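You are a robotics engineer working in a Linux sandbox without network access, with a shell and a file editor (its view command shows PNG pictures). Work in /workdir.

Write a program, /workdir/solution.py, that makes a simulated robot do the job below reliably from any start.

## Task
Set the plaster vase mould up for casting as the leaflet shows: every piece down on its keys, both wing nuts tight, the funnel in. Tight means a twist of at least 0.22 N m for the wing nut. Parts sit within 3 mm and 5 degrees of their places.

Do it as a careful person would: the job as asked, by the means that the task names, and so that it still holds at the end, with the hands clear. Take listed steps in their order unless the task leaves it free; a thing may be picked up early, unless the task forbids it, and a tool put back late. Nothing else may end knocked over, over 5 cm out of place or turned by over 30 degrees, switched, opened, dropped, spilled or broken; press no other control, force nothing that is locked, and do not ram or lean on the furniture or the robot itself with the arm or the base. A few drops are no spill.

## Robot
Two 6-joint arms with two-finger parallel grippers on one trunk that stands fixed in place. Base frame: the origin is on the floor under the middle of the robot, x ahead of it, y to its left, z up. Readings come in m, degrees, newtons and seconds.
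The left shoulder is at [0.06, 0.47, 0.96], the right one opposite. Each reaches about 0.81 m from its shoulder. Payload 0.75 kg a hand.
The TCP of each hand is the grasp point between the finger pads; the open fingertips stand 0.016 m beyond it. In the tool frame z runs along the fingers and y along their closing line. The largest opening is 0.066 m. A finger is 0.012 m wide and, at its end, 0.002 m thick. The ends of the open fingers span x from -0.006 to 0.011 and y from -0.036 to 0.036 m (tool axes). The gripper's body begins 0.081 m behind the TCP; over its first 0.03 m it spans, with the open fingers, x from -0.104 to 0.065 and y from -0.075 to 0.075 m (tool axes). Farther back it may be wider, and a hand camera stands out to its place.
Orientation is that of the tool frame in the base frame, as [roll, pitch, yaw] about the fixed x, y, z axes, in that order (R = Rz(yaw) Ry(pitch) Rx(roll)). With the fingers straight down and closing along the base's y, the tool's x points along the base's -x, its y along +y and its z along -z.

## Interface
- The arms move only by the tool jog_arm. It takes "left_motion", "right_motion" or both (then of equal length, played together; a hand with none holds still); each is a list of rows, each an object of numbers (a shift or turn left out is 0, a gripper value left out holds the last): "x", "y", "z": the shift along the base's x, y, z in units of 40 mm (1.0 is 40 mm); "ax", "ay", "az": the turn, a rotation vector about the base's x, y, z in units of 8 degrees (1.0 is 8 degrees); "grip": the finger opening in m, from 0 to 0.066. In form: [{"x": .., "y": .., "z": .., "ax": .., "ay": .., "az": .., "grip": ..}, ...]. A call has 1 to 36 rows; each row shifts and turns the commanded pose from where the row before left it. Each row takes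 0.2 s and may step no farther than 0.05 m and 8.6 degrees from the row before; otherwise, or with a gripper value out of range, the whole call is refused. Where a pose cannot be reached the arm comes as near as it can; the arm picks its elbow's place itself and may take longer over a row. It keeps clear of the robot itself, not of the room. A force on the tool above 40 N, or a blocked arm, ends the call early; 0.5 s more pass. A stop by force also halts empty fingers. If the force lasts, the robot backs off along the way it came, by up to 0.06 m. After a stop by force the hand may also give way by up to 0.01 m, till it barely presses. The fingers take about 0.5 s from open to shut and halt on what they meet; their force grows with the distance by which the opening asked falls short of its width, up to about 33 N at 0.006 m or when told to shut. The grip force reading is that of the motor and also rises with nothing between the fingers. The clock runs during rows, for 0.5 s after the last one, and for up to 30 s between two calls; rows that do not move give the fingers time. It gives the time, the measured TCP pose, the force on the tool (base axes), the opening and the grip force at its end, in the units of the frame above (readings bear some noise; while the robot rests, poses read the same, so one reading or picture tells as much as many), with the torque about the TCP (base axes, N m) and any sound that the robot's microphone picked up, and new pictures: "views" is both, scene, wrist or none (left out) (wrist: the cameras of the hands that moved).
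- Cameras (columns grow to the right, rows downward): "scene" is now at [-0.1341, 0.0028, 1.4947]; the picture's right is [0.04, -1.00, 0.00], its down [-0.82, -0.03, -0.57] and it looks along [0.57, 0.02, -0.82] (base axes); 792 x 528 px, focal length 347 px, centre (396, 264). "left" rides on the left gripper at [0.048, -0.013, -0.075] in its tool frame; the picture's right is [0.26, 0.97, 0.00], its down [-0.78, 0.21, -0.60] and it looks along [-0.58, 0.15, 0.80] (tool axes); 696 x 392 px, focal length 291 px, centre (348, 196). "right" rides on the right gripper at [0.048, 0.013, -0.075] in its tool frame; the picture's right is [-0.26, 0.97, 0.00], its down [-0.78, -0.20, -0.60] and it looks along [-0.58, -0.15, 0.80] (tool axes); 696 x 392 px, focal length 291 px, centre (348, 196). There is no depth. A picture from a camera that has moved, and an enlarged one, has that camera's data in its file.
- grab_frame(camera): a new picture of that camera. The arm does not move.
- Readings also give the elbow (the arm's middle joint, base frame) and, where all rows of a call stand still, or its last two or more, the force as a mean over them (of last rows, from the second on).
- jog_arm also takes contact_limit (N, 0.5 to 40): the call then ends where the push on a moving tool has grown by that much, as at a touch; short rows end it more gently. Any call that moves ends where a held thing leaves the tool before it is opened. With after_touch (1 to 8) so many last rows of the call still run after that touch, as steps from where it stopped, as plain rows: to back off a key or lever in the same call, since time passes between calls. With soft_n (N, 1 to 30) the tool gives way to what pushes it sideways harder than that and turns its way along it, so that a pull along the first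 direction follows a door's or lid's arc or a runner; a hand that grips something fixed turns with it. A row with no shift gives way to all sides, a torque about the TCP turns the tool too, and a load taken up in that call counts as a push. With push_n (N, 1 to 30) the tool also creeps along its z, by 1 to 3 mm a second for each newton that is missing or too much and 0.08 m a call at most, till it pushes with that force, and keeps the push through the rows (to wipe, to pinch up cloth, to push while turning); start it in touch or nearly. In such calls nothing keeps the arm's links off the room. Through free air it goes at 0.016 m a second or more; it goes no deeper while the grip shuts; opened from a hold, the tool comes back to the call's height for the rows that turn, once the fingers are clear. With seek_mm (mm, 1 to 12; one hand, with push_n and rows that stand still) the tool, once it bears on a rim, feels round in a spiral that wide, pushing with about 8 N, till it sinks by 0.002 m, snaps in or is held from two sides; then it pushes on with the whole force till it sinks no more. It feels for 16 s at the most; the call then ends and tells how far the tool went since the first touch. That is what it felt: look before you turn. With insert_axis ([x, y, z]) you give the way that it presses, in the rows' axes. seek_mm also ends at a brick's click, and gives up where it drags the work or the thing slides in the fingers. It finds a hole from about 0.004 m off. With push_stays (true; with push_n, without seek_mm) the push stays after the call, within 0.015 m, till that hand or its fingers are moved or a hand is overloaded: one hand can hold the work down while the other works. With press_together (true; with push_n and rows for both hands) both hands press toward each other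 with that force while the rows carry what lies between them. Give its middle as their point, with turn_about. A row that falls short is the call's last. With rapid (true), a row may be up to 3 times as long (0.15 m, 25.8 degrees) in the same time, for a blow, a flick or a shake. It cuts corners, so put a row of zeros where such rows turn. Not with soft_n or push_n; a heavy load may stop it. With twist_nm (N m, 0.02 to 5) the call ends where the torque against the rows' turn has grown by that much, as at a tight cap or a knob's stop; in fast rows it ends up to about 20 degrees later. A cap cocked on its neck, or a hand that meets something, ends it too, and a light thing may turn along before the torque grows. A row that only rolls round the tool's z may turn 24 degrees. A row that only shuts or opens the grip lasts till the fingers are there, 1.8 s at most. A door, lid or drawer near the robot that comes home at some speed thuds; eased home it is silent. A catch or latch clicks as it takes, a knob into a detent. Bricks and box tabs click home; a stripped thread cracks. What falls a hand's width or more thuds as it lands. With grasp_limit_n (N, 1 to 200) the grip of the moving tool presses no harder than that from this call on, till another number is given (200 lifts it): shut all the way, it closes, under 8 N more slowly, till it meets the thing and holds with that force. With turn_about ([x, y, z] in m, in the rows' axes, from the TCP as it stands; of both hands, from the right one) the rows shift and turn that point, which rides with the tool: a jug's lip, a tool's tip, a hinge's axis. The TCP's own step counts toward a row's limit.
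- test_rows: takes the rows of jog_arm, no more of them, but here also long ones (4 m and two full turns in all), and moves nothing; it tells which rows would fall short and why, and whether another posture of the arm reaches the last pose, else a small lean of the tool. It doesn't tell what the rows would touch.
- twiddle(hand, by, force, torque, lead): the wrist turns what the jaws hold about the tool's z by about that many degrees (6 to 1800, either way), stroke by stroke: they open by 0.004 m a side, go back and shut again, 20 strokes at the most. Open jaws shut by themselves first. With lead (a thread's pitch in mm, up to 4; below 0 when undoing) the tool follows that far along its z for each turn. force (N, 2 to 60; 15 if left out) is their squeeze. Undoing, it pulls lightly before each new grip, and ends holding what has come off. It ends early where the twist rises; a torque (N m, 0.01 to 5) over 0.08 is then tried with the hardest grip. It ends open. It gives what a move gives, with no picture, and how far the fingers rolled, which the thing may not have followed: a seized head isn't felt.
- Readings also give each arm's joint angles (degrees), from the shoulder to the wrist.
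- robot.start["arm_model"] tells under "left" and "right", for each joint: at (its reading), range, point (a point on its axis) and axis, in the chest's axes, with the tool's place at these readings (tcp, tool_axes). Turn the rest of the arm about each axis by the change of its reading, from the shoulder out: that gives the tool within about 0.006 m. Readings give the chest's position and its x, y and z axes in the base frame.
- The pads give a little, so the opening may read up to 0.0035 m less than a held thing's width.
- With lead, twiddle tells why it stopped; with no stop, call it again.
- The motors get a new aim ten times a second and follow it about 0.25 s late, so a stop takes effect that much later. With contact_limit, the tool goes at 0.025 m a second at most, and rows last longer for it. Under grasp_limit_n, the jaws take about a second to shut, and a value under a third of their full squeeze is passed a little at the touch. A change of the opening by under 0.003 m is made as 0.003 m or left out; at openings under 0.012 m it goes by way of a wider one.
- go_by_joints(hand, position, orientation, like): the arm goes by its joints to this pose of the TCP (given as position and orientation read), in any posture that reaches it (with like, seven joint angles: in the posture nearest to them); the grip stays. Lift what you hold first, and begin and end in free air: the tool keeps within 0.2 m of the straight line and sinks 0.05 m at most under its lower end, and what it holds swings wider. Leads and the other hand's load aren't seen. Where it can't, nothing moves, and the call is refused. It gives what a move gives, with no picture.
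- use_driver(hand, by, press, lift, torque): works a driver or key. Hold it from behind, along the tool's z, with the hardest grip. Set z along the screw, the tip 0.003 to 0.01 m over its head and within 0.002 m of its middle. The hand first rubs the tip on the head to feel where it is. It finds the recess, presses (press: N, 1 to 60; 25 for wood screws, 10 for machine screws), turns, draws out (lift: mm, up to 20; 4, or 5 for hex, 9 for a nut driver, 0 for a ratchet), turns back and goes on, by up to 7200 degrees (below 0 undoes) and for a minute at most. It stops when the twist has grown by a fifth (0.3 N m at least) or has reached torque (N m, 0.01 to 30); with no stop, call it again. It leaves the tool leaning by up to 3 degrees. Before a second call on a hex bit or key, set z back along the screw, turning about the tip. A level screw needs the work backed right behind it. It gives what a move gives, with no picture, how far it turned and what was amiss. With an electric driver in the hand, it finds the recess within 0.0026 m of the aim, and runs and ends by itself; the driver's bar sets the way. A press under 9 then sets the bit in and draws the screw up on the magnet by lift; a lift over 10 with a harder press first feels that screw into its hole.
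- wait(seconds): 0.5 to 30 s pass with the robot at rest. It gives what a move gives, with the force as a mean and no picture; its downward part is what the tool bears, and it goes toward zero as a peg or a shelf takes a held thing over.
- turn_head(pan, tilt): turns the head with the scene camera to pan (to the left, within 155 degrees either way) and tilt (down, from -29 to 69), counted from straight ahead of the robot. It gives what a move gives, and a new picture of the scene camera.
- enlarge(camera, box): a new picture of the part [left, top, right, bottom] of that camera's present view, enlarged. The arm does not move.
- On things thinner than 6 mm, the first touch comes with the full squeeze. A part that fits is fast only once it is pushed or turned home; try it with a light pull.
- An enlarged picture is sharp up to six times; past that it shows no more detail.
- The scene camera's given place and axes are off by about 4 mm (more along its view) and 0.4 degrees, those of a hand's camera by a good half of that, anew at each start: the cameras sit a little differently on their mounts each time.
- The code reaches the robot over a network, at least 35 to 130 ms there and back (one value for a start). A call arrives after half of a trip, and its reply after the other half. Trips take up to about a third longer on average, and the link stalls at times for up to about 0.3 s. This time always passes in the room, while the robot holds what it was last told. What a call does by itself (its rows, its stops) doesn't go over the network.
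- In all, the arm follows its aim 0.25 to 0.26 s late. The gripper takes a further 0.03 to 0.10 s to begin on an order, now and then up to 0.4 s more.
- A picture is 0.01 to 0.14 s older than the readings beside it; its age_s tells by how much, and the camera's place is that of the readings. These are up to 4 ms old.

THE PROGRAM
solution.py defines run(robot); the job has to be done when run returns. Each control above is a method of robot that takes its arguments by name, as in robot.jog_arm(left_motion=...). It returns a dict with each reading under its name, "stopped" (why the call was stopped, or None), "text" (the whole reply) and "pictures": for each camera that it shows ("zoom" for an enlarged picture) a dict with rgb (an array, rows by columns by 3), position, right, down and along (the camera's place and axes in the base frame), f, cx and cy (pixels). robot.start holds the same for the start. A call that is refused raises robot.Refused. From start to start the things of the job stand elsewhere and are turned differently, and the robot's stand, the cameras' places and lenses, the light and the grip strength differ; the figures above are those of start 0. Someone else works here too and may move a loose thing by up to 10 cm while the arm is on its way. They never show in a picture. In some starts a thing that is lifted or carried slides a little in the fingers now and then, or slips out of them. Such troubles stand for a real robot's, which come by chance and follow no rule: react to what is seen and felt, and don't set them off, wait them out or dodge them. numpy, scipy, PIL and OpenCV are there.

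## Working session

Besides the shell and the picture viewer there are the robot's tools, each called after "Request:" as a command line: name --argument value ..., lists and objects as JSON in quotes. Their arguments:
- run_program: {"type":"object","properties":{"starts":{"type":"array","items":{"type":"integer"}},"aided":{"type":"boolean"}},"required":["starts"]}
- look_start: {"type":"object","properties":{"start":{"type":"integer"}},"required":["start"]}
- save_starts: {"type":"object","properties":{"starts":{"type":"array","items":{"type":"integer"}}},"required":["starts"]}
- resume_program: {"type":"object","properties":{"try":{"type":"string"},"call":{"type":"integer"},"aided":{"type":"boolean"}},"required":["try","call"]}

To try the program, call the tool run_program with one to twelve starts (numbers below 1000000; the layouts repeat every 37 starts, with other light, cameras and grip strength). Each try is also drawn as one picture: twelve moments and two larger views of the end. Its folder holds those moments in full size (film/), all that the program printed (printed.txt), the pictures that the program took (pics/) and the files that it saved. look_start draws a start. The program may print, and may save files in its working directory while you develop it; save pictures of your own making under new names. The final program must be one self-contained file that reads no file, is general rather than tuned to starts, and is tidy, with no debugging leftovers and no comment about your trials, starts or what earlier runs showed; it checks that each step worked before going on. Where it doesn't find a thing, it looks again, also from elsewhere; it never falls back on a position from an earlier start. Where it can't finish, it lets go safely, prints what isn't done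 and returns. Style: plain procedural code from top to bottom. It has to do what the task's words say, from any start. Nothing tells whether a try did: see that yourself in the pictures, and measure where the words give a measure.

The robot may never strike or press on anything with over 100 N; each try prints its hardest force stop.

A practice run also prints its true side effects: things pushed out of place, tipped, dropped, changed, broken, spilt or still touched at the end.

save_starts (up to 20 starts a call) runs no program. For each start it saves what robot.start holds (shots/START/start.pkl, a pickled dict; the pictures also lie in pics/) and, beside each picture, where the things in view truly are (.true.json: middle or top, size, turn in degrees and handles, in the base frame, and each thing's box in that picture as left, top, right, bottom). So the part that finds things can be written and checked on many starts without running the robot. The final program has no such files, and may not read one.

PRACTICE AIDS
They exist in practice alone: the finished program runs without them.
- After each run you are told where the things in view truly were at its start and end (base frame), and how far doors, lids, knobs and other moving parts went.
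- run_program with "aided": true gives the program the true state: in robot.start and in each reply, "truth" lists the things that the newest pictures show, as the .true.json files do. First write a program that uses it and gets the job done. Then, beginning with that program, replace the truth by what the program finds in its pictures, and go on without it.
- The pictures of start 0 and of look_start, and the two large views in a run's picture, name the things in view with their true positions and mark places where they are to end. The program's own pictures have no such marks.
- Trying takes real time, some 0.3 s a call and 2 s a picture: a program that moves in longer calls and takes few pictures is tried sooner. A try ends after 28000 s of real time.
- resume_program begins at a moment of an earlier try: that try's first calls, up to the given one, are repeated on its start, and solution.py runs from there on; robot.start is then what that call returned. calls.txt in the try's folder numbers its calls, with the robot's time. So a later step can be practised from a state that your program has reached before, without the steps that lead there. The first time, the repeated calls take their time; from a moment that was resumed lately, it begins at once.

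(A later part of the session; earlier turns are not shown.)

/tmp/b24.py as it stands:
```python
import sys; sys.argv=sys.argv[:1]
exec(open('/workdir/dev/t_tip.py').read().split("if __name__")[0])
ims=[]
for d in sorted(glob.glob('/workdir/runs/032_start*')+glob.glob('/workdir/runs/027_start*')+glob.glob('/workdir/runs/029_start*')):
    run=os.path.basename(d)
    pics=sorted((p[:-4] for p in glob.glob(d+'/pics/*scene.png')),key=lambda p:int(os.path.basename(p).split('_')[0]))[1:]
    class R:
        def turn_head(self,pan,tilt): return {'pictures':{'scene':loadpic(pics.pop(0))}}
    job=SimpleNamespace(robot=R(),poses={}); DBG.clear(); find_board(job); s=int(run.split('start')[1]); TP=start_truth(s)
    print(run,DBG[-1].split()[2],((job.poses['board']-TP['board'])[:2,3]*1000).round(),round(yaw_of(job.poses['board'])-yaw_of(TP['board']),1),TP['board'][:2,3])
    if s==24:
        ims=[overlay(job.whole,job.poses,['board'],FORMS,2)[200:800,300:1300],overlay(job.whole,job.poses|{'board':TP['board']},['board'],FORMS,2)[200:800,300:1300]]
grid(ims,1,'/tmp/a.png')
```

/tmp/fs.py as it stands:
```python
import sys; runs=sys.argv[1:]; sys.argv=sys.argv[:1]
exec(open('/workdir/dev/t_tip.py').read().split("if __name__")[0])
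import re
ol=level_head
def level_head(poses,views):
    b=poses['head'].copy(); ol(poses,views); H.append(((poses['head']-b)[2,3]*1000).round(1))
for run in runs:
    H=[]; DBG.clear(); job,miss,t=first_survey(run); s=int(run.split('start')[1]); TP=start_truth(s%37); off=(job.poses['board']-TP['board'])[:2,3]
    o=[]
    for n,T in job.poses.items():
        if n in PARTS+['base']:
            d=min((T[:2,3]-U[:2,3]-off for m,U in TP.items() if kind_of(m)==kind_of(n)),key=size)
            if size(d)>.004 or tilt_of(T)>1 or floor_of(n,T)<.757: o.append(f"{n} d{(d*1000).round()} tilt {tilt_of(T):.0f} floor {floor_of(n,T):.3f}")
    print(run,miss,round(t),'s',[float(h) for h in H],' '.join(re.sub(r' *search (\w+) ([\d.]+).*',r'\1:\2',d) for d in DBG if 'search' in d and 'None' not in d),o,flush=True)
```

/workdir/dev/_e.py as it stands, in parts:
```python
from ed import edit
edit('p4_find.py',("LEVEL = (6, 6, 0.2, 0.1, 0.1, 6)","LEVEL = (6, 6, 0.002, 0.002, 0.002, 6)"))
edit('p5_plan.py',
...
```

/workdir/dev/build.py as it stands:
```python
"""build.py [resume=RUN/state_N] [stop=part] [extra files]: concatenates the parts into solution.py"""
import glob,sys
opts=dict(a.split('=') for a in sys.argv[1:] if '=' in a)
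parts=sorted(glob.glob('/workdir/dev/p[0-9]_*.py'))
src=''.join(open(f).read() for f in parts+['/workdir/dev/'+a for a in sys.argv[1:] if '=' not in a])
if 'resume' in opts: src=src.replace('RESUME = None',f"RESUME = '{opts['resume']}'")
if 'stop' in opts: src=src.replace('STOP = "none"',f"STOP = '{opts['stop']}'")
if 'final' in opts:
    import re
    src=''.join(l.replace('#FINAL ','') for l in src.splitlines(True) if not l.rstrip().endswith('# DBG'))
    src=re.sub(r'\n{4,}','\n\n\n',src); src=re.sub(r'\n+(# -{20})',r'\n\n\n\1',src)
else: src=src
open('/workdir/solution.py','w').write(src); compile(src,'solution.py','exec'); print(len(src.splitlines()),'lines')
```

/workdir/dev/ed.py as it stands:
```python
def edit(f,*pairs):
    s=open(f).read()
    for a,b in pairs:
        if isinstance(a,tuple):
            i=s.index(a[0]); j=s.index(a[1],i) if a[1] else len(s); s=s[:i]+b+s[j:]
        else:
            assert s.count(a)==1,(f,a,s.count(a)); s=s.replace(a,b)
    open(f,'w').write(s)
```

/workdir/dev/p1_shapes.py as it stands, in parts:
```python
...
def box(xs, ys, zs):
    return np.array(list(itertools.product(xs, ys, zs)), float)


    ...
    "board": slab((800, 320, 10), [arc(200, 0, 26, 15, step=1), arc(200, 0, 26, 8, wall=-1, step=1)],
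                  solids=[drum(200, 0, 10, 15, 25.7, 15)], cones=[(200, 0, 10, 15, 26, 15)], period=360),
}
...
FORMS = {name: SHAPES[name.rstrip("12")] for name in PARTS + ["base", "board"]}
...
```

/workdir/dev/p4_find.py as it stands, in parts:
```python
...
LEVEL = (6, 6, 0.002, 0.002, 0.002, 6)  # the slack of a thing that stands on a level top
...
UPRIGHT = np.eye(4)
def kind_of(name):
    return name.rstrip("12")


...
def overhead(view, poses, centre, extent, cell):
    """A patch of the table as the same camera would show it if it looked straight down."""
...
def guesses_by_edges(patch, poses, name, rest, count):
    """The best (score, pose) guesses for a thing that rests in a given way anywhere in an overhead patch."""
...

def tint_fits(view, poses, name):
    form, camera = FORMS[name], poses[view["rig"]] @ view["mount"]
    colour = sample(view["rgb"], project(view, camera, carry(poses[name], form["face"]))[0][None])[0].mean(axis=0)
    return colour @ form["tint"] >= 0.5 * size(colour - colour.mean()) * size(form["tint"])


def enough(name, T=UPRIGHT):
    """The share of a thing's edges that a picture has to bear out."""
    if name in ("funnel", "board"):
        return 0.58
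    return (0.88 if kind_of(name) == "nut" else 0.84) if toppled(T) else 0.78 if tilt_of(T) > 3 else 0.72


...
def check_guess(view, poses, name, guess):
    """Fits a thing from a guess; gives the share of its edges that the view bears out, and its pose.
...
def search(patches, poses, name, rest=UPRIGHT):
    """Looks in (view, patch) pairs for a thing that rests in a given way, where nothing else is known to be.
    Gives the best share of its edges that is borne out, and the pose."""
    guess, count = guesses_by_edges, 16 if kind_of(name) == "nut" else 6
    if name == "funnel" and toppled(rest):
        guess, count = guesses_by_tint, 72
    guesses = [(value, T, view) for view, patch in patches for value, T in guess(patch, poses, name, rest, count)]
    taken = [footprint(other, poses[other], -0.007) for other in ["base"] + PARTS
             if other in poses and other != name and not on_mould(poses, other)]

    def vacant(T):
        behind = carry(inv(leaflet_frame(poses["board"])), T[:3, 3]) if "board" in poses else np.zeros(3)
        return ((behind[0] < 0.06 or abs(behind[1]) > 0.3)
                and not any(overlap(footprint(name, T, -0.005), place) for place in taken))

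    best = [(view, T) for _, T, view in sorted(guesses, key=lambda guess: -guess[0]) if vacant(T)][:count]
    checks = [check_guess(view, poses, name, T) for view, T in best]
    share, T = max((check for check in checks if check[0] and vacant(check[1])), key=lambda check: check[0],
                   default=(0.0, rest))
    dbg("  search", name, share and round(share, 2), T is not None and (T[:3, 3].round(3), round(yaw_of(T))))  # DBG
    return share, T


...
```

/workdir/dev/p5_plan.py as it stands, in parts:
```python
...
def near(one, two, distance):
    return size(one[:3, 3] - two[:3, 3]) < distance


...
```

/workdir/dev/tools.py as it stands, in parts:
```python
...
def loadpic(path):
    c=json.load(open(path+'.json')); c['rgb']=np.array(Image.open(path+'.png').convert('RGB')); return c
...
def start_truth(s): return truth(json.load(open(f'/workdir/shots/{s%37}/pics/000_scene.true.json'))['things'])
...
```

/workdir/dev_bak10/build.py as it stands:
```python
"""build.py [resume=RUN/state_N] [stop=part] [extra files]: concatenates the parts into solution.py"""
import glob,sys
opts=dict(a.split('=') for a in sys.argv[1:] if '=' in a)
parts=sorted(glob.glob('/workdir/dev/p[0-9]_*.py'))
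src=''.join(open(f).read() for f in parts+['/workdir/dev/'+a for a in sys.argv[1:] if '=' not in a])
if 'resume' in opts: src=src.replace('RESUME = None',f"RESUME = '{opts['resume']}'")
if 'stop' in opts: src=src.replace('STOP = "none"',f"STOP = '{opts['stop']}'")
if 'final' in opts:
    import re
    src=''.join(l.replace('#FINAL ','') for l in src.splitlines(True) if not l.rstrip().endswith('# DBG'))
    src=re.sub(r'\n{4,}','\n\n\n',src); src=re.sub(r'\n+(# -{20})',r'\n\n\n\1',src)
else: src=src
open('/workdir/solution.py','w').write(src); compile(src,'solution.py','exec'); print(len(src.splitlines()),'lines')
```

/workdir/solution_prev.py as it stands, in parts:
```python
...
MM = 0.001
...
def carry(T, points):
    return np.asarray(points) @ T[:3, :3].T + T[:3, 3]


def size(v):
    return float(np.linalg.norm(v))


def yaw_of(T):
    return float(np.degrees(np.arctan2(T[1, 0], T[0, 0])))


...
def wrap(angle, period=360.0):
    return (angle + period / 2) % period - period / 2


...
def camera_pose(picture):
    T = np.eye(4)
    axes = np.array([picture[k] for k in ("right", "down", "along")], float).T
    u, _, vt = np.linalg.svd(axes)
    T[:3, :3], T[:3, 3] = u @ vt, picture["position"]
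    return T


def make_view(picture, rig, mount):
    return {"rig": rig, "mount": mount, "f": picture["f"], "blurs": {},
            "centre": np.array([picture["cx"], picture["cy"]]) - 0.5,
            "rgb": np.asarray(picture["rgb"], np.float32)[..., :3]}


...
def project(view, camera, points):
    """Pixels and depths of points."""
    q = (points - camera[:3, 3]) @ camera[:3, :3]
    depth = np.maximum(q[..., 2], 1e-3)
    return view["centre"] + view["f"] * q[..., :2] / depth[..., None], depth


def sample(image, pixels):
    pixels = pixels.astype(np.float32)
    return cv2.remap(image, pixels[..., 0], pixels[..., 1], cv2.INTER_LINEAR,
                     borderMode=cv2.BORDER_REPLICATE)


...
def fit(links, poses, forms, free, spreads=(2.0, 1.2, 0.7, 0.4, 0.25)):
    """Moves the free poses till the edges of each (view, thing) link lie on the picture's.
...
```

View /tmp/a.png

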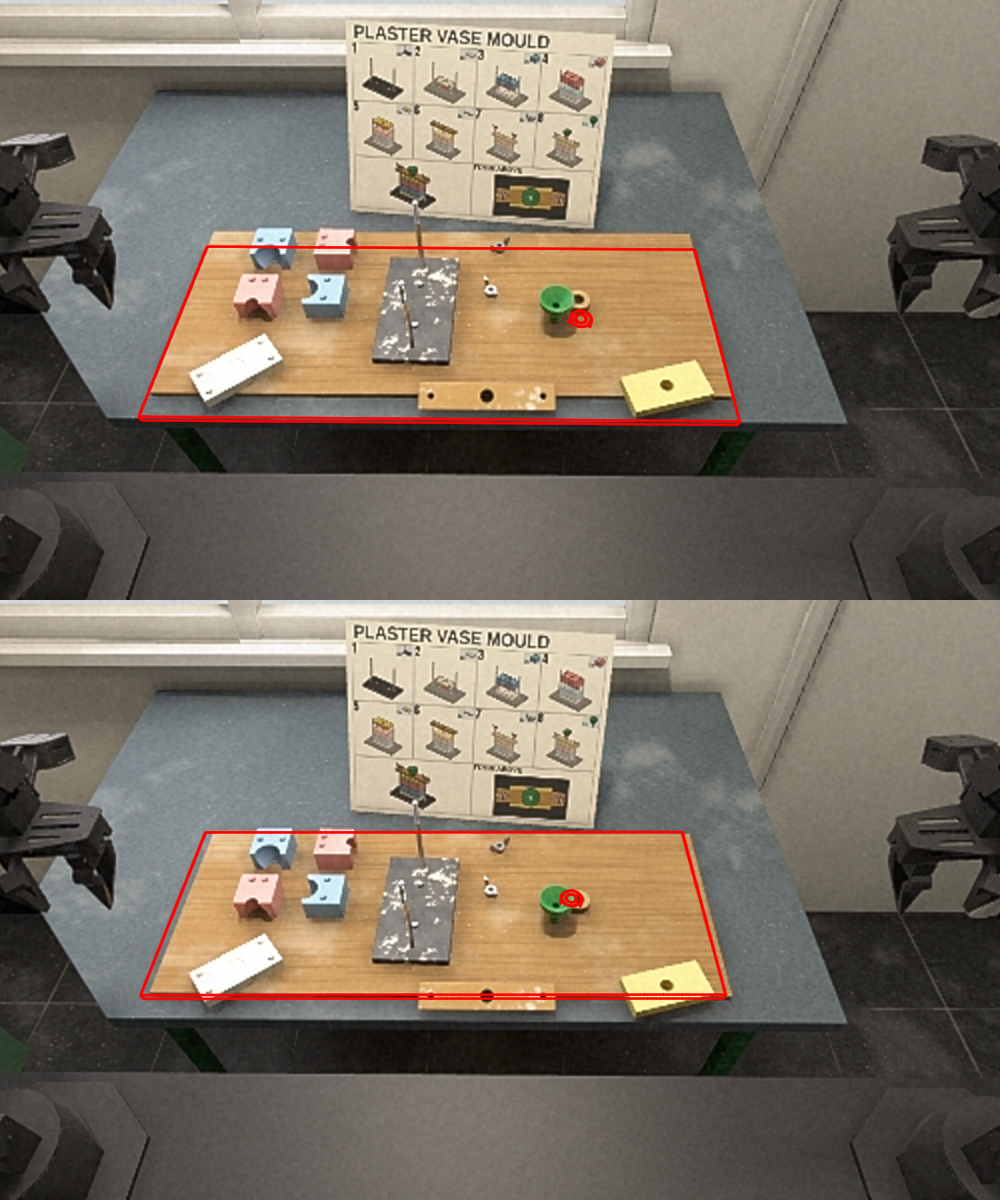

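```bash
cd /workdir/dev; python3 - <<'E'
from ed import edit
edit('p4_find.py',
(('def tint_fits','def enough'),
'''def tint_fits(view, poses, name):
    """Whether a thing's top has its colour. The board must have it right up to both of its long edges."""
    form, camera, faces = FORMS[name], poses[view["rig"]] @ view["mount"], [FORMS[name]["face"]]
    if name == "board":
        faces = [box(range(-390, 391, 20), [y], [10]) * MM for y in (-152, 152)]
    colours = [sample(view["rgb"], project(view, camera, carry(poses[name], face))[0][None])[0].mean(axis=0)
               for face in faces]
    return all(colour @ form["tint"] >= 0.5 * size(colour - colour.mean()) * size(form["tint"]) for colour in colours)


'''))
edit('p1_shapes.py',('''cones=[(200, 0, 10, 15, 26, 15)], period=360),''','''cones=[(200, 0, 10, 15, 26, 15)], period=360,
                  tint=(1, 0, -1)),'''))
E
sed -i 's#glob.glob(./workdir/runs/029_start\*.))#glob.glob("/workdir/runs/029_start*")+glob.glob("/workdir/runs/025_start*")+glob.glob("/workdir/runs/023_start*"))#' /tmp/b24.py; python3 /tmp/b24.py | awk '{$1=$1};1' | paste - - ; python3 /tmp/fs.py 032_start24
```

```text
023_start37 0.84 [-6. 13.] 0.1 [0.49 0.08]	023_start38 0.8 [1. 4.] 1.0 [0.486 0.09 ]
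023_start39 0.94 [-3. 0.] 0.1 [0.49 0.08]	023_start40 0.99 [ 5. -2.] 0.1 [ 0.425 -0.061]
023_start41 0.76 [-2. 5.] 0.2 [0.49 0.08]	023_start42 0.95 [-8. 5.] 0.2 [0.428 0.08 ]
023_start43 0.89 [ 0. 11.] -0.4 [0.475 0.109]	023_start44 0.96 [-6. -2.] 0.4 [ 0.435 -0.057]
023_start45 0.84 [-2. 2.] 0.1 [0.48 0.021]	023_start46 0.74 [-2. 13.] 0.1 [ 0.44 -0.07]
023_start47 0.85 [-7. 5.] 0.4 [0.431 0.039]	023_start48 0.85 [-6. 9.] -0.3 [0.486 0.096]
025_start111 0.85 [4. 7.] 0.2 [0.49 0.08]	025_start112 0.69 [-1. 3.] 0.5 [0.486 0.09 ]
025_start113 0.95 [6. 1.] -0.3 [0.49 0.08]	025_start114 0.94 [-1. -6.] 0.3 [ 0.425 -0.061]
025_start115 0.8 [-5. -6.] -0.0 [0.49 0.08]	025_start116 0.88 [ 3. -8.] 0.2 [0.428 0.08 ]
025_start117 0.85 [ 6. -5.] -0.5 [0.475 0.109]	025_start118 0.91 [7. 1.] -0.2 [ 0.435 -0.057]
025_start119 0.88 [-4. 12.] -0.5 [0.48 0.021]	025_start120 0.89 [-1. 3.] -0.5 [ 0.44 -0.07]
025_start121 0.79 [-2. 2.] 0.5 [0.431 0.039]	025_start122 0.77 [ 1. -11.] -0.4 [0.486 0.096]
027_start12 0.84 [-6. 3.] -0.8 [0.476 0.117]	027_start13 0.99 [-6. 8.] -0.1 [ 0.486 -0.023]
027_start14 0.81 [10. 5.] -0.2 [ 0.54 -0.02]	027_start15 0.82 [ 3. -5.] -0.3 [0.481 0.075]
027_start16 0.86 [ 7. -1.] 0.2 [0.44 0.03]	027_start17 0.92 [-7. -0.] 0.1 [0.476 0. ]
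027_start18 0.87 [-7. -1.] 0.2 [0.424 0.045]	027_start19 0.95 [-5. -5.] 0.4 [0.483 0.059]
027_start20 0.92 [12. -6.] 0.3 [0.483 0.066]	027_start21 0.8 [ 4. -1.] -0.2 [0.49 0.13]
027_start22 0.91 [-4. -9.] 0.1 [0.487 0.052]	027_start23 0.84 [-4. -5.] 0.3 [ 0.49 -0.07]
029_start49 0.86 [ 3. -0.] -0.4 [0.476 0.117]	029_start51 0.88 [ 5. -3.] -0.1 [ 0.54 -0.02]
029_start52 0.91 [-7. 3.] -0.8 [0.481 0.075]	029_start53 0.92 [-2. 0.] 0.3 [0.44 0.03]
029_start58 0.84 [-1. 6.] -0.0 [0.49 0.13]	029_start59 0.98 [ 7. -2.] -0.5 [0.487 0.052]
029_start60 0.89 [ 1. -5.] -0.3 [ 0.49 -0.07]	032_start24 0.8 [-115. -10.] 179.5 [0.49 0.08]
032_start25 0.92 [ 8. -1.] 0.0 [ 0.49 -0.02]	032_start26 0.96 [-1. -7.] 0.1 [ 0.484 -0.018]
032_start27 0.87 [4. 2.] 0.2 [ 0.49 -0.02]	032_start28 0.96 [1. 1.] -0.1 [0.479 0.081]
032_start29 0.89 [5. 2.] 0.0 [0.431 0.044]	032_start30 0.77 [11. 7.] 0.1 [0.44 0.03]
032_start31 0.81 [-1. 0.] -0.3 [0.49 0.08]	032_start32 0.87 [-4. 1.] -0.4 [0.433 0.048]
032_start33 0.97 [10. -5.] -0.3 [0.481 0.01 ]	
032_start24 ['blue2', 'pink2', 'bar', 'nut2'] 34 s [1.0] board:0.8 base:0.9 foot:0.91 blue1:0.96 blue2:0.47 blue2:0.42 blue2:0.51 blue2:0.46 blue2:0.51 blue2:0.74 pink1:0.93 pink2:0.53 pink2:0.63 pink2:0.54 pink2:0.5 pink2:0.38 pink2:0.53 top:0.99 funnel:0.75 bar:0.59 nut1:0.94 nut2:0.67 nut2:0.57 nut2:0.66 blue2:0.16 blue2:0.42 blue2:0.52 blue2:0.45 blue2:0.5 blue2:0.74 pink2:0.42 pink2:0.64 pink2:0.54 pink2:0.57 pink2:0.35 pink2:0.54 bar:0.61 nut2:0.69 nut2:0.55 nut2:0.67 ['base d[112.  -0.] tilt 0 floor 0.760', 'foot d[113.   1.] tilt 0 floor 0.760', 'blue1 d[  13. -100.] tilt 0 floor 0.760', 'pink1 d[ 14. 100.] tilt 0 floor 0.760', 'top d[109.   0.] tilt 0 floor 0.760', 'funnel d[110.  -1.] tilt 0 floor 0.760', 'nut1 d[16. 12.] tilt 0 floor 0.760']
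```

```bash
cd /workdir/dev; cat > /tmp/b24b.py <<'E'
import sys; runs=sys.argv[1:]; sys.argv=sys.argv[:1]
exec(open('/workdir/dev/t_tip.py').read().split("if __name__")[0])
for run in runs:
    d='/workdir/runs/'+run
    pic=loadpic(sorted((p[:-4] for p in glob.glob(d+'/pics/*scene.png')),key=lambda p:int(os.path.basename(p).split('_')[0]))[1])
    v=make_view(pic,'head',np.eye(4)); P={'head':camera_pose(pic)}; TP=start_truth(int(run.split('start')[1]))
    patch=overhead(v,P,(.47,0),(1,1.3),.005); print(run)
    for val,T in guesses_by_edges(patch,P,'board',UPRIGHT,6)+[(0,TP['board'])]:
        tr=P|{'board':T}; (sh,c),=fit([(v,'board')],tr,FORMS,{'board':(T,LEVEL)},(2.5,1.5,.9,.6)); U=tr['board']
        cols=[sample(v['rgb'],project(v,P['head'],carry(U,box(range(-390,391,20),[y],[10])*MM))[0][None])[0].mean(axis=0).round() for y in(-152,0,152)]
        print(round(val,2),((T-TP['board'])[:2,3]*1000).round(),round(yaw_of(T)),'->',round(sh,2),((U-TP['board'])[:2,3]*1000).round(),cols)
E
python3 /tmp/b24b.py 032_start24 025_start112 023_start46 032_start30
```

```text
032_start24
0.57 [  0. -10.] -90 -> 0.78 [  1. -11.] [array([214., 180., 124.], dtype=float32), array([176., 149., 111.], dtype=float32), array([210., 177., 137.], dtype=float32)]
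0.49 [-40. -15.] -90 -> 0.81 [-38. -11.] [array([ 98., 100.,  97.], dtype=float32), array([176., 141.,  97.], dtype=float32), array([198., 161., 117.], dtype=float32)]
0.45 [-115.  -10.] 90 -> 0.8 [-115.  -10.] [array([191., 162., 123.], dtype=float32), array([204., 169., 122.], dtype=float32), array([31., 30., 25.], dtype=float32)]
0.44 [ -20. -150.] 86 -> 0.53 [ -19. -151.] [array([189., 156., 116.], dtype=float32), array([161., 141., 111.], dtype=float32), array([154., 133.,  99.], dtype=float32)]
0.4 [ 0. 20.] -90 -> 0.54 [ 1. 21.] [array([209., 176., 123.], dtype=float32), array([174., 148., 112.], dtype=float32), array([207., 176., 138.], dtype=float32)]
0.4 [-15. -35.] 86 -> 0.47 [-13. -38.] [array([199., 167., 127.], dtype=float32), array([173., 144., 109.], dtype=float32), array([160., 137., 104.], dtype=float32)]
0 [0. 0.] -90 -> 0.57 [1. 3.] [array([213., 179., 125.], dtype=float32), array([176., 150., 112.], dtype=float32), array([208., 176., 137.], dtype=float32)]
025_start112
0.67 [-1.  0.] -90 -> 0.69 [-1.  3.] [array([220., 183., 134.], dtype=float32), array([195., 161., 129.], dtype=float32), array([226., 200., 154.], dtype=float32)]
0.5 [ -1. -30.] 90 -> 0.57 [ -1. -27.] [array([214., 191., 148.], dtype=float32), array([190., 159., 129.], dtype=float32), array([224., 190., 142.], dtype=float32)]
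0.49 [ -1. -75.] 90 -> 0.55 [ -0. -73.] [array([212., 189., 147.], dtype=float32), array([182., 155., 130.], dtype=float32), array([214., 184., 140.], dtype=float32)]
0.49 [-1. 70.] -90 -> 0.55 [-2. 73.] [array([220., 189., 146.], dtype=float32), array([189., 161., 135.], dtype=float32), array([216., 197., 158.], dtype=float32)]
0.48 [-36.   0.] 90 -> 0.67 [-34.   1.] [array([216., 181., 133.], dtype=float32), array([198., 151., 101.], dtype=float32), array([113., 115., 115.], dtype=float32)]
0.47 [  -1. -145.] 90 -> 0.61 [  -0. -148.] [array([197., 175., 134.], dtype=float32), array([175., 153., 129.], dtype=float32), array([202., 177., 138.], dtype=float32)]
0 [0. 0.] -90 -> 0.69 [-1.  3.] [array([220., 183., 134.], dtype=float32), array([195., 161., 129.], dtype=float32), array([226., 200., 154.], dtype=float32)]
023_start46
0.74 [-5. 10.] -90 -> 0.74 [-2. 13.] [array([157., 131.,  95.], dtype=float32), array([151., 134., 116.], dtype=float32), array([183., 163., 139.], dtype=float32)]
0.57 [ 0. 35.] 90 -> 0.59 [-2. 39.] [array([177., 160., 138.], dtype=float32), array([152., 137., 120.], dtype=float32), array([157., 132.,  98.], dtype=float32)]
0.56 [-5. 60.] 90 -> 0.6 [-2. 54.] [array([180., 162., 141.], dtype=float32), array([147., 133., 117.], dtype=float32), array([154., 130.,  96.], dtype=float32)]
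0.55 [ -5. -25.] 90 -> 0.6 [ -2. -24.] [array([175., 158., 136.], dtype=float32), array([147., 132., 116.], dtype=float32), array([154., 130.,  95.], dtype=float32)]
0.54 [ -5. -70.] -90 -> 0.56 [ -2. -74.] [array([150., 128.,  97.], dtype=float32), array([145., 133., 119.], dtype=float32), array([173., 156., 135.], dtype=float32)]
0.54 [  -5. -125.] -90 -> 0.65 [  -2. -126.] [array([140., 121.,  93.], dtype=float32), array([133., 125., 113.], dtype=float32), array([164., 146., 125.], dtype=float32)]
0 [0. 0.] -90 -> 0.73 [-2.  6.] [array([160., 134.,  98.], dtype=float32), array([154., 137., 118.], dtype=float32), array([183., 163., 139.], dtype=float32)]
032_start30
0.74 [10. 10.] -90 -> 0.77 [11.  7.] [array([214., 177., 127.], dtype=float32), array([174., 157., 126.], dtype=float32), array([225., 192., 149.], dtype=float32)]
0.57 [-30.  10.] -90 -> 0.76 [-27.   7.] [array([124., 133., 139.], dtype=float32), array([202., 166., 118.], dtype=float32), array([205., 173., 135.], dtype=float32)]
0.56 [ 10. -20.] 90 -> 0.67 [ 11. -17.] [array([222., 190., 148.], dtype=float32), array([173., 158., 129.], dtype=float32), array([214., 179., 131.], dtype=float32)]
0.56 [ 10. -55.] -90 -> 0.64 [ 11. -60.] [array([208., 176., 131.], dtype=float32), array([169., 158., 133.], dtype=float32), array([211., 182., 143.], dtype=float32)]
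0.56 [10. 65.] 90 -> 0.65 [11. 65.] [array([224., 195., 156.], dtype=float32), array([170., 156., 130.], dtype=float32), array([211., 178., 132.], dtype=float32)]
0.55 [15. 35.] 90 -> 0.7 [12. 31.] [array([225., 194., 154.], dtype=float32), array([183., 168., 138.], dtype=float32), array([207., 172., 123.], dtype=float32)]
0 [0. 0.] -90 -> 0.79 [12.  7.] [array([214., 177., 127.], dtype=float32), array([176., 159., 129.], dtype=float32), array([223., 192., 149.], dtype=float32)]
```

```bash
cd /workdir/dev; cat > /tmp/b24c.py <<'E'
import sys; sys.argv=sys.argv[:1]
exec(open('/workdir/dev/t_tip.py').read().split("if __name__")[0])
o=[]
for d in sorted(glob.glob('/workdir/runs/0[23][12345679]_start*')):
    ps=sorted((p[:-4] for p in glob.glob(d+'/pics/*scene.png')),key=lambda p:int(os.path.basename(p).split('_')[0]))
    if len(ps)<2: continue
    pic=loadpic(ps[1])
    v=make_view(pic,'head',np.eye(4)); P={'head':camera_pose(pic)}; TP=start_truth(int(d.split('start')[1]))
    patch=overhead(v,P,(.47,0),(1,1.3),.005)
    g=guesses_by_edges(patch,P,'board',UPRIGHT,3); sh,T=check_guess(v,P,'board',g[0][1])
    ok=near(T,TP['board'],.018) and abs(wrap(yaw_of(T)-yaw_of(TP['board'])))<2
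    o.append(f"{os.path.basename(d)[:3]}/{d.split('start')[1]}:{'' if ok else 'BAD'+str(((T-TP['board'])[:2,3]*1000).round())+str(round(yaw_of(T)))}{g[0][0]-g[1][0]:.2f},{sh:.2f}")
print(' '.join(o))
E
python3 /tmp/b24c.py
```

```text
021/0:0.19,0.87 021/1:0.17,0.79 021/10:0.19,0.92 021/11:0.16,0.85 021/2:0.17,0.91 021/3:0.18,0.99 021/4:0.19,0.82 021/5:0.17,0.87 021/6:0.19,0.91 021/7:0.20,0.93 021/8:0.11,0.72 021/9:0.15,0.85 023/37:0.20,0.84 023/38:0.16,0.80 023/39:0.18,0.94 023/40:0.19,0.99 023/41:0.17,0.76 023/42:0.17,0.95 023/43:0.20,0.89 023/44:0.21,0.96 023/45:0.13,0.84 023/46:0.17,0.74 023/47:0.18,0.85 023/48:0.15,0.85 024/74:0.20,0.82 024/75:0.17,0.83 024/76:0.19,0.90 024/77:0.20,0.98 024/78:0.19,0.99 024/79:0.17,0.96 024/80:0.11,0.69 024/81:0.20,0.84 024/82:0.11,0.83 024/83:0.17,0.99 024/84:0.19,0.84 024/85:0.14,0.72 025/111:0.17,0.85 025/112:0.17,0.69 025/113:0.20,0.95 025/114:0.19,0.94 025/115:0.21,0.80 025/116:0.16,0.88 025/117:0.19,0.85 025/118:0.20,0.91 025/119:0.12,0.88 025/120:0.17,0.89 025/121:0.19,0.79 025/122:0.15,0.77 027/12:0.18,0.84 027/13:0.20,0.99 027/14:0.19,0.81 027/15:0.15,0.82 027/16:0.14,0.86 027/17:0.19,0.92 027/18:0.18,0.87 027/19:0.18,0.95 027/20:0.18,0.92 027/21:0.19,0.80 027/22:0.19,0.91 027/23:0.18,0.84 029/49:0.18,0.86 029/51:0.20,0.88 029/52:0.15,0.91 029/53:0.15,0.92 029/58:0.18,0.84 029/59:0.20,0.98 029/60:0.17,0.89 032/24:0.08,0.78 032/25:0.17,0.92 032/26:0.19,0.96 032/27:0.18,0.87 032/28:0.18,0.96 032/29:0.17,0.89 032/30:0.17,0.77 032/31:0.19,0.81 032/32:0.18,0.87 032/33:0.18,0.97
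```

```bash
cd /workdir/dev; cp ../dev_bak10/p1_shapes.py .; python3 - <<'E'
from ed import edit
old=open('../dev_bak10/p4_find.py').read(); old=old[old.index('def tint_fits'):old.index('def enough')]
edit('p4_find.py',(('def tint_fits','def enough'),old),
('''guesses_by_edges, 16 if kind_of(name) == "nut" else 6''','''guesses_by_edges, {"nut": 16, "board": 1}.get(kind_of(name), 6)'''))
E
python3 /tmp/fs.py 032_start24 & python3 /tmp/fs.py 032_start30; wait; python3 build.py
```

```text
032_start30 [] 13 s [-3.9] board:0.77 base:0.78 foot:0.94 blue1:0.97 blue2:0.96 pink1:0.98 pink2:0.95 top:0.99 funnel:0.76 bar:0.97 nut1:0.93 nut2:0.51 nut2:0.65 nut2:0.94 ['nut2 d[ 6. -2.] tilt 128 floor 0.750']
032_start24 [] 15 s [1.7] board:0.78 base:0.9 foot:0.91 blue1:0.96 blue2:0.94 pink1:0.95 pink2:0.93 top:0.99 funnel:0.75 bar:0.95 nut1:0.97 nut2:0.94 ['bar d[2. 1.] tilt 27 floor 0.750']
2189 lines
```

Request:
run_program --starts '[104,141,106]' --aided true

```text
start 104: the program ran to its end; ended at 1358 s after 609 calls; force stops 2, the hardest at 61 N; side effects: md nut1 on the floor; picture: runs/034_start104/film.png
truly, at the start (base frame, m): mould clamp base middle [0.48, 0.03, 0.834], turned -90.0 degrees; white mould foot middle [0.34, 0.23, 0.772], turned -90.0 degrees; blue mould half middle [0.44, 0.21, 0.781], turned -90.0 degrees; blue mould half middle [0.54, 0.31, 0.781], turned 0.0 degrees; pink mould half middle [0.54, 0.21, 0.781], turned 90.0 degrees; pink mould half middle [0.44, 0.31, 0.781], turned 0.0 degrees; yellow mould top middle [0.422, -0.277, 0.768], turned -175.0 degrees; wooden clamp bar middle [0.302, 0.027, 0.766], turned 105.0 degrees; green slip funnel middle [0.413, -0.172, 0.786], turned -74.0 degrees; wing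 nut middle [0.575, -0.069, 0.77], turned 138.0 degrees; wing nut middle [0.252, -0.196, 0.757], turned -103.0 degrees; mould ware board middle [0.44, 0.03, 0.763], turned -90.0 degrees
truly, at the end (base frame, m): mould clamp base middle [0.425, 0.036, 0.834], turned -85.0 degrees; white mould foot middle [0.425, 0.036, 0.786], turned -86.0 degrees; blue mould half middle [0.426, 0.008, 0.813], turned -87.0 degrees; blue mould half middle [0.423, 0.064, 0.813], turned 94.0 degrees; pink mould half middle [0.427, 0.008, 0.849], turned -87.0 degrees; pink mould half middle [0.424, 0.064, 0.849], turned 92.0 degrees; yellow mould top middle [0.425, 0.036, 0.872], turned -88.0 degrees; wooden clamp bar middle [0.425, 0.037, 0.886], turned 95.0 degrees; green slip funnel middle [0.413, -0.172, 0.786], turned -74.0 degrees; wing nut middle [0.418, 0.112, 0.903], turned 158.0 degrees
A step toward seating foot has not worked; looking again.
A step toward seating blue1 has not worked; looking again.
blue1 has left the hand.
A step toward seating blue2 has not worked; looking again.
blue2 has left the hand.
A step toward seating nut1 has not worked; looking again.
A step toward seating nut2 has not worked; looking again.
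A step toward seating nut2 has not worked; looking again.
A step toward seating nut2 has not worked; looking again.
A step toward seating nut2 has not worked; looking again.
A step toward seating nut2 has not worked; looking again.
A step toward seating nut2 has not worked; looking again.
A step toward seating nut2 has not worked; looking again.
A step toward seating nut2 has not worked; looking again.
A step toward seating nut2 has not worked; looking again.
A step toward seating nut2 has not worked; looking again.
Not done: nut2, nut1, funnel.
setbacks 14 rounds 25 t 1321.8

start 141: the program ran to its end; ended at 1823 s after 736 calls; force stops 0; side effects: none; picture: runs/034_start141/film.png
truly, at the start (base frame, m): mould clamp base middle [0.48, 0.03, 0.834], turned -90.0 degrees; white mould foot middle [0.34, 0.23, 0.772], turned -90.0 degrees; blue mould half middle [0.44, 0.21, 0.781], turned -90.0 degrees; blue mould half middle [0.54, 0.31, 0.781], turned 0.0 degrees; pink mould half middle [0.54, 0.21, 0.781], turned 90.0 degrees; pink mould half middle [0.44, 0.31, 0.781], turned 0.0 degrees; yellow mould top middle [0.422, -0.277, 0.768], turned -175.0 degrees; wooden clamp bar middle [0.302, 0.027, 0.766], turned 105.0 degrees; green slip funnel middle [0.413, -0.172, 0.786], turned -74.0 degrees; wing nut middle [0.575, -0.069, 0.77], turned 138.0 degrees; wing nut middle [0.252, -0.196, 0.757], turned -103.0 degrees; mould ware board middle [0.44, 0.03, 0.763], turned -90.0 degrees; mould leaflet middle [0.725, 0.011, 0.883], turned -93.0 degrees
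truly, at the end (base frame, m): mould clamp base middle [0.432, 0.017, 0.834], turned -90.0 degrees; white mould foot middle [0.433, 0.017, 0.786], turned -89.0 degrees; blue mould half middle [0.433, -0.012, 0.813], turned -89.0 degrees; blue mould half middle [0.432, 0.045, 0.813], turned 90.0 degrees; pink mould half middle [0.433, -0.012, 0.849], turned -90.0 degrees; pink mould half middle [0.432, 0.045, 0.849], turned 89.0 degrees; yellow mould top middle [0.433, 0.016, 0.872], turned -90.0 degrees; wooden clamp bar middle [0.432, 0.016, 0.886], turned 90.0 degrees; green slip funnel middle [0.413, -0.172, 0.786], turned -74.0 degrees; wing nut middle [0.432, 0.093, 0.903], turned 3.0 degrees; wing nut middle [0.545, -0.329, 0.769], turned -1.0 degrees
A step toward seating nut2 has not worked; looking again.
A step toward seating nut2 has not worked; looking again.
A step toward seating nut2 has not worked; looking again.
A step toward seating nut2 has not worked; looking again.
A step toward seating nut2 has not worked; looking again.
A step toward seating nut2 has not worked; looking again.
A step toward seating nut2 has not worked; looking again.
A step toward seating nut2 has not worked; looking again.
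A step toward seating nut2 has not worked; looking again.
A step toward seating nut2 has not worked; looking again.
A step toward seating nut2 has not worked; looking again.
A step toward seating nut2 has not worked; looking again.
A step toward seating nut2 has not worked; looking again.
A step toward seating nut2 has not worked; looking again.
Not done: nut2, nut1, funnel.
setbacks 14 rounds 26 t 1795.2

start 106: the program ran to its end; ended at 1428 s after 821 calls; force stops 0; side effects: none; picture: runs/034_start106/film.png
truly, at the start (base frame, m): mould clamp base middle [0.473, 0.048, 0.834], turned -90.0 degrees; white mould foot middle [0.334, 0.249, 0.772], turned -90.0 degrees; blue mould half middle [0.434, 0.228, 0.781], turned -90.0 degrees; blue mould half middle [0.534, 0.328, 0.781], turned 0.0 degrees; pink mould half middle [0.534, 0.228, 0.781], turned 90.0 degrees; pink mould half middle [0.434, 0.328, 0.781], turned 0.0 degrees; yellow mould top middle [0.406, -0.258, 0.768], turned -72.0 degrees; wooden clamp bar middle [0.331, 0.065, 0.766], turned -105.0 degrees; green slip funnel middle [0.424, -0.111, 0.786], turned -78.0 degrees; wing nut middle [0.525, -0.251, 0.77], turned -111.0 degrees; wing nut middle [0.302, -0.098, 0.77], turned -72.0 degrees; mould ware board middle [0.433, 0.048, 0.763], turned -90.0 degrees; mould leaflet middle [0.722, 0.003, 0.883], turned -93.0 degrees
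truly, at the end (base frame, m): mould clamp base middle [0.397, 0.05, 0.834], turned -88.0 degrees; white mould foot middle [0.397, 0.05, 0.786], turned -88.0 degrees; blue mould half middle [0.399, 0.022, 0.813], turned -89.0 degrees; blue mould half middle [0.396, 0.078, 0.813], turned 92.0 degrees; pink mould half middle [0.398, 0.021, 0.849], turned -89.0 degrees; pink mould half middle [0.396, 0.078, 0.849], turned 93.0 degrees; yellow mould top middle [0.396, 0.049, 0.872], turned -88.0 degrees; wooden clamp bar middle [0.396, 0.049, 0.886], turned -88.0 degrees; green slip funnel middle [0.396, 0.05, 0.894], turned -110.0 degrees; wing nut middle [0.399, -0.026, 0.902], turned 5.0 degrees; wing nut middle [0.395, 0.126, 0.902], turned -158.0 degrees
nut2 is tight, with a twist of 0.29 N m.
nut1 is tight, with a twist of 0.36 N m.
The mould is set up.
setbacks 0 rounds 18 t 1427.5
```

```bash
cd /workdir/dev; sed -n 1,75p ../runs/034_start104/dbg.txt | cut -c1-220
```

```text
  search board 0.82 (array([0.439, 0.02 , 0.75 ]), -90)
  search base 0.93 (array([0.479, 0.02 , 0.76 ]), 90)
  search foot 0.92 (array([0.341, 0.221, 0.76 ]), 90)
  search blue1 0.97 (array([0.44 , 0.199, 0.76 ]), -90)
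  search blue2 0.96 (array([0.54 , 0.298, 0.76 ]), 0)
  search pink1 0.95 (array([0.539, 0.199, 0.76 ]), 90)
  search pink2 0.94 (array([0.441, 0.299, 0.76 ]), 0)
  search top 0.99 (array([ 0.419, -0.286,  0.76 ]), 4)
  search funnel 0.75 (array([ 0.411, -0.181,  0.76 ]), 3)
  search bar 0.96 (array([0.302, 0.018, 0.76 ]), 105)
  search nut1 0.91 (array([ 0.572, -0.08 ,  0.76 ]), 138)
  search nut2 0.55 (array([ 0.557, -0.075,  0.76 ]), 122)
  search nut2 0.45 (array([0.359, 0.174, 0.769]), 7)
  search nut2 0.93 (array([ 0.254, -0.205,  0.768]), -106)
mount left 0.95 [-4.86 -1.06  0.99] [-0.02  0.13 -0.18]
      [o001]
mount right 0.95 [ 0.3  -0.27  2.5 ] [0.06 0.1  0.08]
      [o002]
CALL 22 ['foot'] missing [] 60.5
  TRUTH nut [0.252, -0.196, 0.757] [0.743, 0.772] -103.0 belief off [ 4. -9. 25.]
FERRY nut1 right 7.9 [ 0.54 -0.24] [-0. -0.  1.]  60.5
   thing [-0.9 -0.8 -0. ] [-0.   0.  -1.1] nut1:0.98/207 funnel:0.93/40 base:0.96/247 board:0.60/222
      [o003]
   sight 0.93 [  1.1 -13.2  -0.5] [ 0.8  1.2 -2.1] off [  1.1 -13.2  -0.5] [ 0.8  1.2 -2.1] L
   thing [ 0.3  0.9 -0. ] [-0.   0.  -0.2] nut1:0.87/238 base:0.95/84 board:1.00/46
      [o004]
   sight 0.83 [  1.7 -11.7   1.6] [ 0.4  1.  -2.2] off [0.7 1.5 2.1] [-0.4 -0.3 -0.1] 
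   settle 2.5 [-1.8  1.6 -2.1] [ 0.4  0.3 -0. ]
   settle 1.0 [ 0.  -1.  -0.1] [0.2 0.  0.1]
  reach nut1 short 1.2 [-1.4  2.1  1.2]
  grip nut1 width 0.0384 32.6
   hold 0.89 [ 0.3 -0.3 -0.2] [0.3 0.4 0.2]
   load Hnut1:0.88/246 top:0.98/244 board:1.00/124
      [o005]
   sight 0.91 [  0.6 -11.6   2.8] [ 0.4  1.  -1.7] off [ 2.3 -1.1  1.3] [-0.  -0.2  0.4] L
   hold 0.93 [-0.  -0.   0.1] [0.1 0.  0.1]
   load Hnut1:0.87/245 top:0.99/222 board:1.00/96
      [o006]
   sight 0.91 [ -0.2 -11.3   3. ] [ 0.3  0.8 -1.8] off [-0.8  0.3  0.2] [-0.  -0.1 -0.1] 
   settle 1.4 [-1.2  0.  -0.1] [0.2 0.1 0.4]
   hold 0.91 [ 0.1 -0.  -0.2] [0.  0.1 0.2]
   load Hnut1:0.89/245 top:0.99/170 board:0.99/73
      [o007]
   sight 0.92 [  0.1 -11.    3.6] [ 0.2  0.6 -1.8] off [0.3 0.3 0.6] [-0.1 -0.2  0.1] 
  lower over 0.3 [ 0.8 -0.2  0.3] [ 0.  -0.1 -0.3]
  gone nut2 0.87
  search nut2 0.56 (array([ 0.61 , -0.055,  0.754]), 24)
  search nut2 0.51 (array([0.484, 0.19 , 0.769]), -4)
  search nut2 0.9 (array([ 0.256, -0.204,  0.768]), -106)
CALL 52 ['foot'] missing [] 141.3
  TRUTH nut [0.252, -0.196, 0.757] [0.743, 0.772] -103.0 belief off [ 4. -8. 25.]
FERRY nut2 right 45.3 [ 0.539 -0.31 ] [ 0.  1. -0.]  141.3
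   thing [3.5 2.1 0. ] [0.  0.  3.1] nut2:0.80/212 bar:0.49/140 board:1.00/119
      [o008]
   sight 0.77 [ 7.1 -5.2  7.4] [-1.8  5.4 -2.5] off [6.7 2.9 6.9] [-1.5  4.5 -0.1] 
   thing [ 0.1  0.3 -0. ] [-0.   0.   0.4] nut2:0.87/209 board:1.00/100
      [o009]
   sight 0.83 [ 4.9 -5.5  7.3] [-2.7  4.7 -2.2] off [-2.2 -0.3 -0.1] [-0.9 -0.7  0.3] 
   settle 4.2 [2.6 3.  1.3] [0.9 0.5 0.4]
   settle 0.8 [0.6 0.2 0.5] [ 0.3  0.1 -0.2]
  reach nut2 short 2.1 [0.3 0.1 2.1]
STOPPED 177.2 stopped in row 1 (right hand): the force on the tool passed its limit at 61 N (the readings are from after the stop); the commanded pose is now the measured one []
  grip nut2 width 0.0474 0.2
SETBACK 1 foot 180.7
  gone nut2 0.23
  search nut2 0.6 (array([ 0.61 , -0.06 ,  0.755]), 126)
  search nut2 0.46 (array([0.356, 0.176, 0.769]), 13)
  search nut2 0.77 (array([ 0.599, -0.049,  0.778]), -95)
      [o010]
   sight 0.83 [ 5.9 -4.3  1.4] [1.3 0.9 0.4] off [ 5.9 -4.3  1.4] [1.3 0.9 0.4] 
  search nut2 0.43 (array([0.51 , 0.283, 0.76 ]), 154)
  search nut2 0.77 (array([0.528, 0.337, 0.769]), 3)
  search nut2 0.47 (array([0.385, 0.192, 0.778]), -75)
      [o011]
   sight 0.89 [ 6.4 -5.8  1.5] [1.6 1.1 0.4] off [ 6.4 -5.8  1.5] [1.6 1.1 0.4] 
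```

```bash
cd /workdir/dev; sed -n 1,85p ../runs/034_start141/dbg.txt | cut -c1-220; echo ......; grep -n "SEAT nut1" ../runs/034_start141/dbg.txt; grep -n "SETBACK" ../runs/034_start141/dbg.txt | head -4
```

```text
  search board 0.84 (array([0.435, 0.041, 0.75 ]), -90)
  search base 0.95 (array([0.474, 0.039, 0.76 ]), 89)
  search foot 0.9 (array([0.336, 0.24 , 0.76 ]), 90)
  search blue1 0.97 (array([0.436, 0.22 , 0.76 ]), -90)
  search blue2 0.96 (array([0.536, 0.32 , 0.76 ]), 0)
  search pink1 0.98 (array([0.536, 0.22 , 0.76 ]), 90)
  search pink2 0.95 (array([0.436, 0.32 , 0.76 ]), 0)
  search top 0.99 (array([ 0.415, -0.267,  0.76 ]), 5)
  search funnel 0.76 (array([ 0.407, -0.163,  0.76 ]), 2)
  search bar 0.98 (array([0.297, 0.036, 0.76 ]), 105)
  search nut1 0.95 (array([ 0.568, -0.06 ,  0.76 ]), 139)
  search nut2 0.58 (array([0.651, 0.113, 0.75 ]), 161)
  search nut2 0.62 (array([0.513, 0.15 , 0.769]), -3)
  search nut2 0.96 (array([ 0.25 , -0.187,  0.768]), -107)
mount left 0.95 [-0.74 -0.43  5.88] [-0.    0.19 -0.13]
      [o001]
mount right 0.93 [ 1.56 -0.33  0.55] [-0.07  0.04  0.22]
      [o002]
CALL 22 ['foot'] missing [] 61.5
  TRUTH nut [0.252, -0.196, 0.757] [0.743, 0.772] -103.0 belief off [ 0.  7. 25.]
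FERRY nut1 right 8.4 [ 0.337 -0.122] [0. 0. 1.]  61.5
   thing [-0.2  0.1  0. ] [ 0. -0. -1.] nut1:0.97/159 base:1.00/109 board:1.00/77
      [o003]
   sight 0.91 [-1.5  6.   1.9] [ 0.2  1.6 -1.4] off [-1.5  6.   1.9] [ 0.2  1.6 -1.4] L
   thing [ 0.4 -1.4 -0. ] [ 0. -0. -1.] nut1:0.95/273 base:1.00/45 board:1.00/87
      [o004]
   sight 0.92 [-0.5  3.5  1.5] [ 0.4  2.6 -1.3] off [ 1.1 -2.4 -0.4] [0.2 1.  0. ] 
   settle 1.3 [-0.3  0.9  1. ] [-0.4 -1.  -1.1]
   settle 2.4 [-1.   2.1  1.9] [ 0.1  0.  -0. ]
   settle 1.0 [-0.3  0.9  1. ] [ 0.  -0.2 -0. ]
  reach nut1 short -0.7 [-0.   0.2 -0.7]
  grip nut1 width 0.0388 23.4
   hold 0.92 [-1.6 -0.4 -1.1] [-0.2 -0.  -0.5]
   load top:0.99/185 nut2:0.44/177 funnel:0.91/161 base:0.96/81 board:1.00/191
      [o005]
   sight 0.81 [-1.1  3.8  2.1] [-0.   0.4 -1.7] off [-0.9  0.9 -0.6] [-0.3  1.   0.2] L
   hold 0.91 [-0.  -0.   0.1] [0.1 0.1 0. ]
   load top:0.98/192 nut2:0.41/167 funnel:0.96/167 base:0.92/64 board:1.00/112
      [o006]
   sight 0.8 [-1.   2.1  1.7] [ 0.1  0.2 -1.5] off [ 0.1 -1.8 -0.4] [ 0.1 -0.2  0.3] 
   settle 2.0 [-0.6  1.9  0.4] [-0.1  0.2  0. ]
   hold 0.92 [ 0.   0.  -0.2] [-0.8 -0.2 -0.5]
   load top:0.97/196 nut2:0.46/136 funnel:1.00/192 base:0.92/38 board:1.00/70
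      [o007]
   sight 0.83 [-1.3  1.9  1.6] [ 0.1  0.1 -1.6] off [-0.3 -0.1 -0.1] [-0.  -0.1 -0.1] 
  lower over 0.2 [ 1.4  1.9 -0. ] [ 0.1 -0.6  0.7]
CALL 56 ['foot'] missing [] 148.7
  TRUTH nut [0.252, -0.196, 0.757] [0.743, 0.772] -103.0 belief off [ 1.  6. 25.]
FERRY nut2 right 45.7 [ 0.537 -0.312] [ 0.  1. -0.]  148.7
   thing [ 0.5 -0.4 -0. ] [0.  0.  2.9] nut2:0.91/197 top:0.95/332 bar:0.67/6 funnel:0.81/139 board:0.99/249
      [o008]
   sight 0.86 [-3.3  3.7  5.8] [ 0.2  1.7 -1.6] off [-2.7 -0.8  3.5] [ 0.4  0.9 -0.1] L
   thing [-1.8  0.5 -0. ] [ 0.   0.  -1.5] nut2:0.93/197 top:0.96/266 funnel:0.88/48 board:0.99/196
      [o009]
   sight 0.89 [-5.7  4.6  7.3] [ 0.6  1.7 -1.5] off [-2.4  0.9  1.5] [0.4 0.  0.1] 
   settle 2.8 [ 0.7  2.4 -0.5] [ 0.1 -0.1 -1.4]
   settle 0.9 [-0.3 -0.8 -1.2] [-0.1 -0.2 -0.4]
  reach nut2 short 1.1 [0.2 1.  1.1]
  grip nut2 width 0.0384 22.8
   hold 0.91 [-2.2 -0.8  2.2] [0.1 1.  0.6]
   load board:1.00/106
      [o010]
   sight 0.91 [-3.6  6.9  2.3] [ 0.3  0.2 -1.7] off [-0.9  1.4 -0.5] [-0.  0.  0.] L
   hold 0.92 [-0.  -0.   0.1] [0.3 0.6 0.3]
   load board:1.00/99
      [o011]
   sight 0.91 [-4.   7.2  2.1] [ 0.1  0.2 -1.7] off [-0.5  0.4 -0.2] [-0.2 -0.1  0. ] 
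   settle 1.4 [-1. -1. -1.] [ 0.6  0.4 -0. ]
   hold 0.91 [-0.3 -0.1  0.4] [-0.1  0.1  0.1]
   load board:1.00/86
      [o012]
   sight 0.9 [-4.1  7.1  2.1] [ 0.1  0.2 -1.7] off [-0.1 -0.1  0. ] [-0.  0. -0.] 
  lower over -1.2 [ 1.7  0.3 -1.2] [-0.1 -0.2 -0.3]
  gone nut2 0.71
  search nut2 0.6 (array([ 0.548, -0.319,  0.76 ]), 137)
  search nut2 0.52 (array([0.56 , 0.3  , 0.769]), 20)
  search nut2 0.8 (array([ 0.594, -0.06 ,  0.778]), -88)
      [o013]
   sight 0.83 [-1.8 10.2  1.4] [1.5 0.7 1. ] off [-1.8 10.2  1.4] [1.5 0.7 1. ] 
  search nut2 0.63 (array([0.478, 0.235, 0.76 ]), 46)
  search nut2 0.76 (array([0.519, 0.355, 0.769]), 5)
  search nut2 0.83 (array([0.585, 0.214, 0.778]), 91)
      [o014]
   sight 0.9 [-1.6 10.6  1.3] [1.6 0.9 1.1] off [-1.6 10.6  1.3] [1.6 0.9 1.1] 
  search nut2 0.0 (array([0., 0., 0.]), 0)
......
562:SEAT nut1 left 3.3 1073.7
692:SETBACK 1 nut2 1347.6
733:SETBACK 2 nut2 1435.5
758:SETBACK 3 nut2 1489.2
798:SETBACK 4 nut2 1573.8
```

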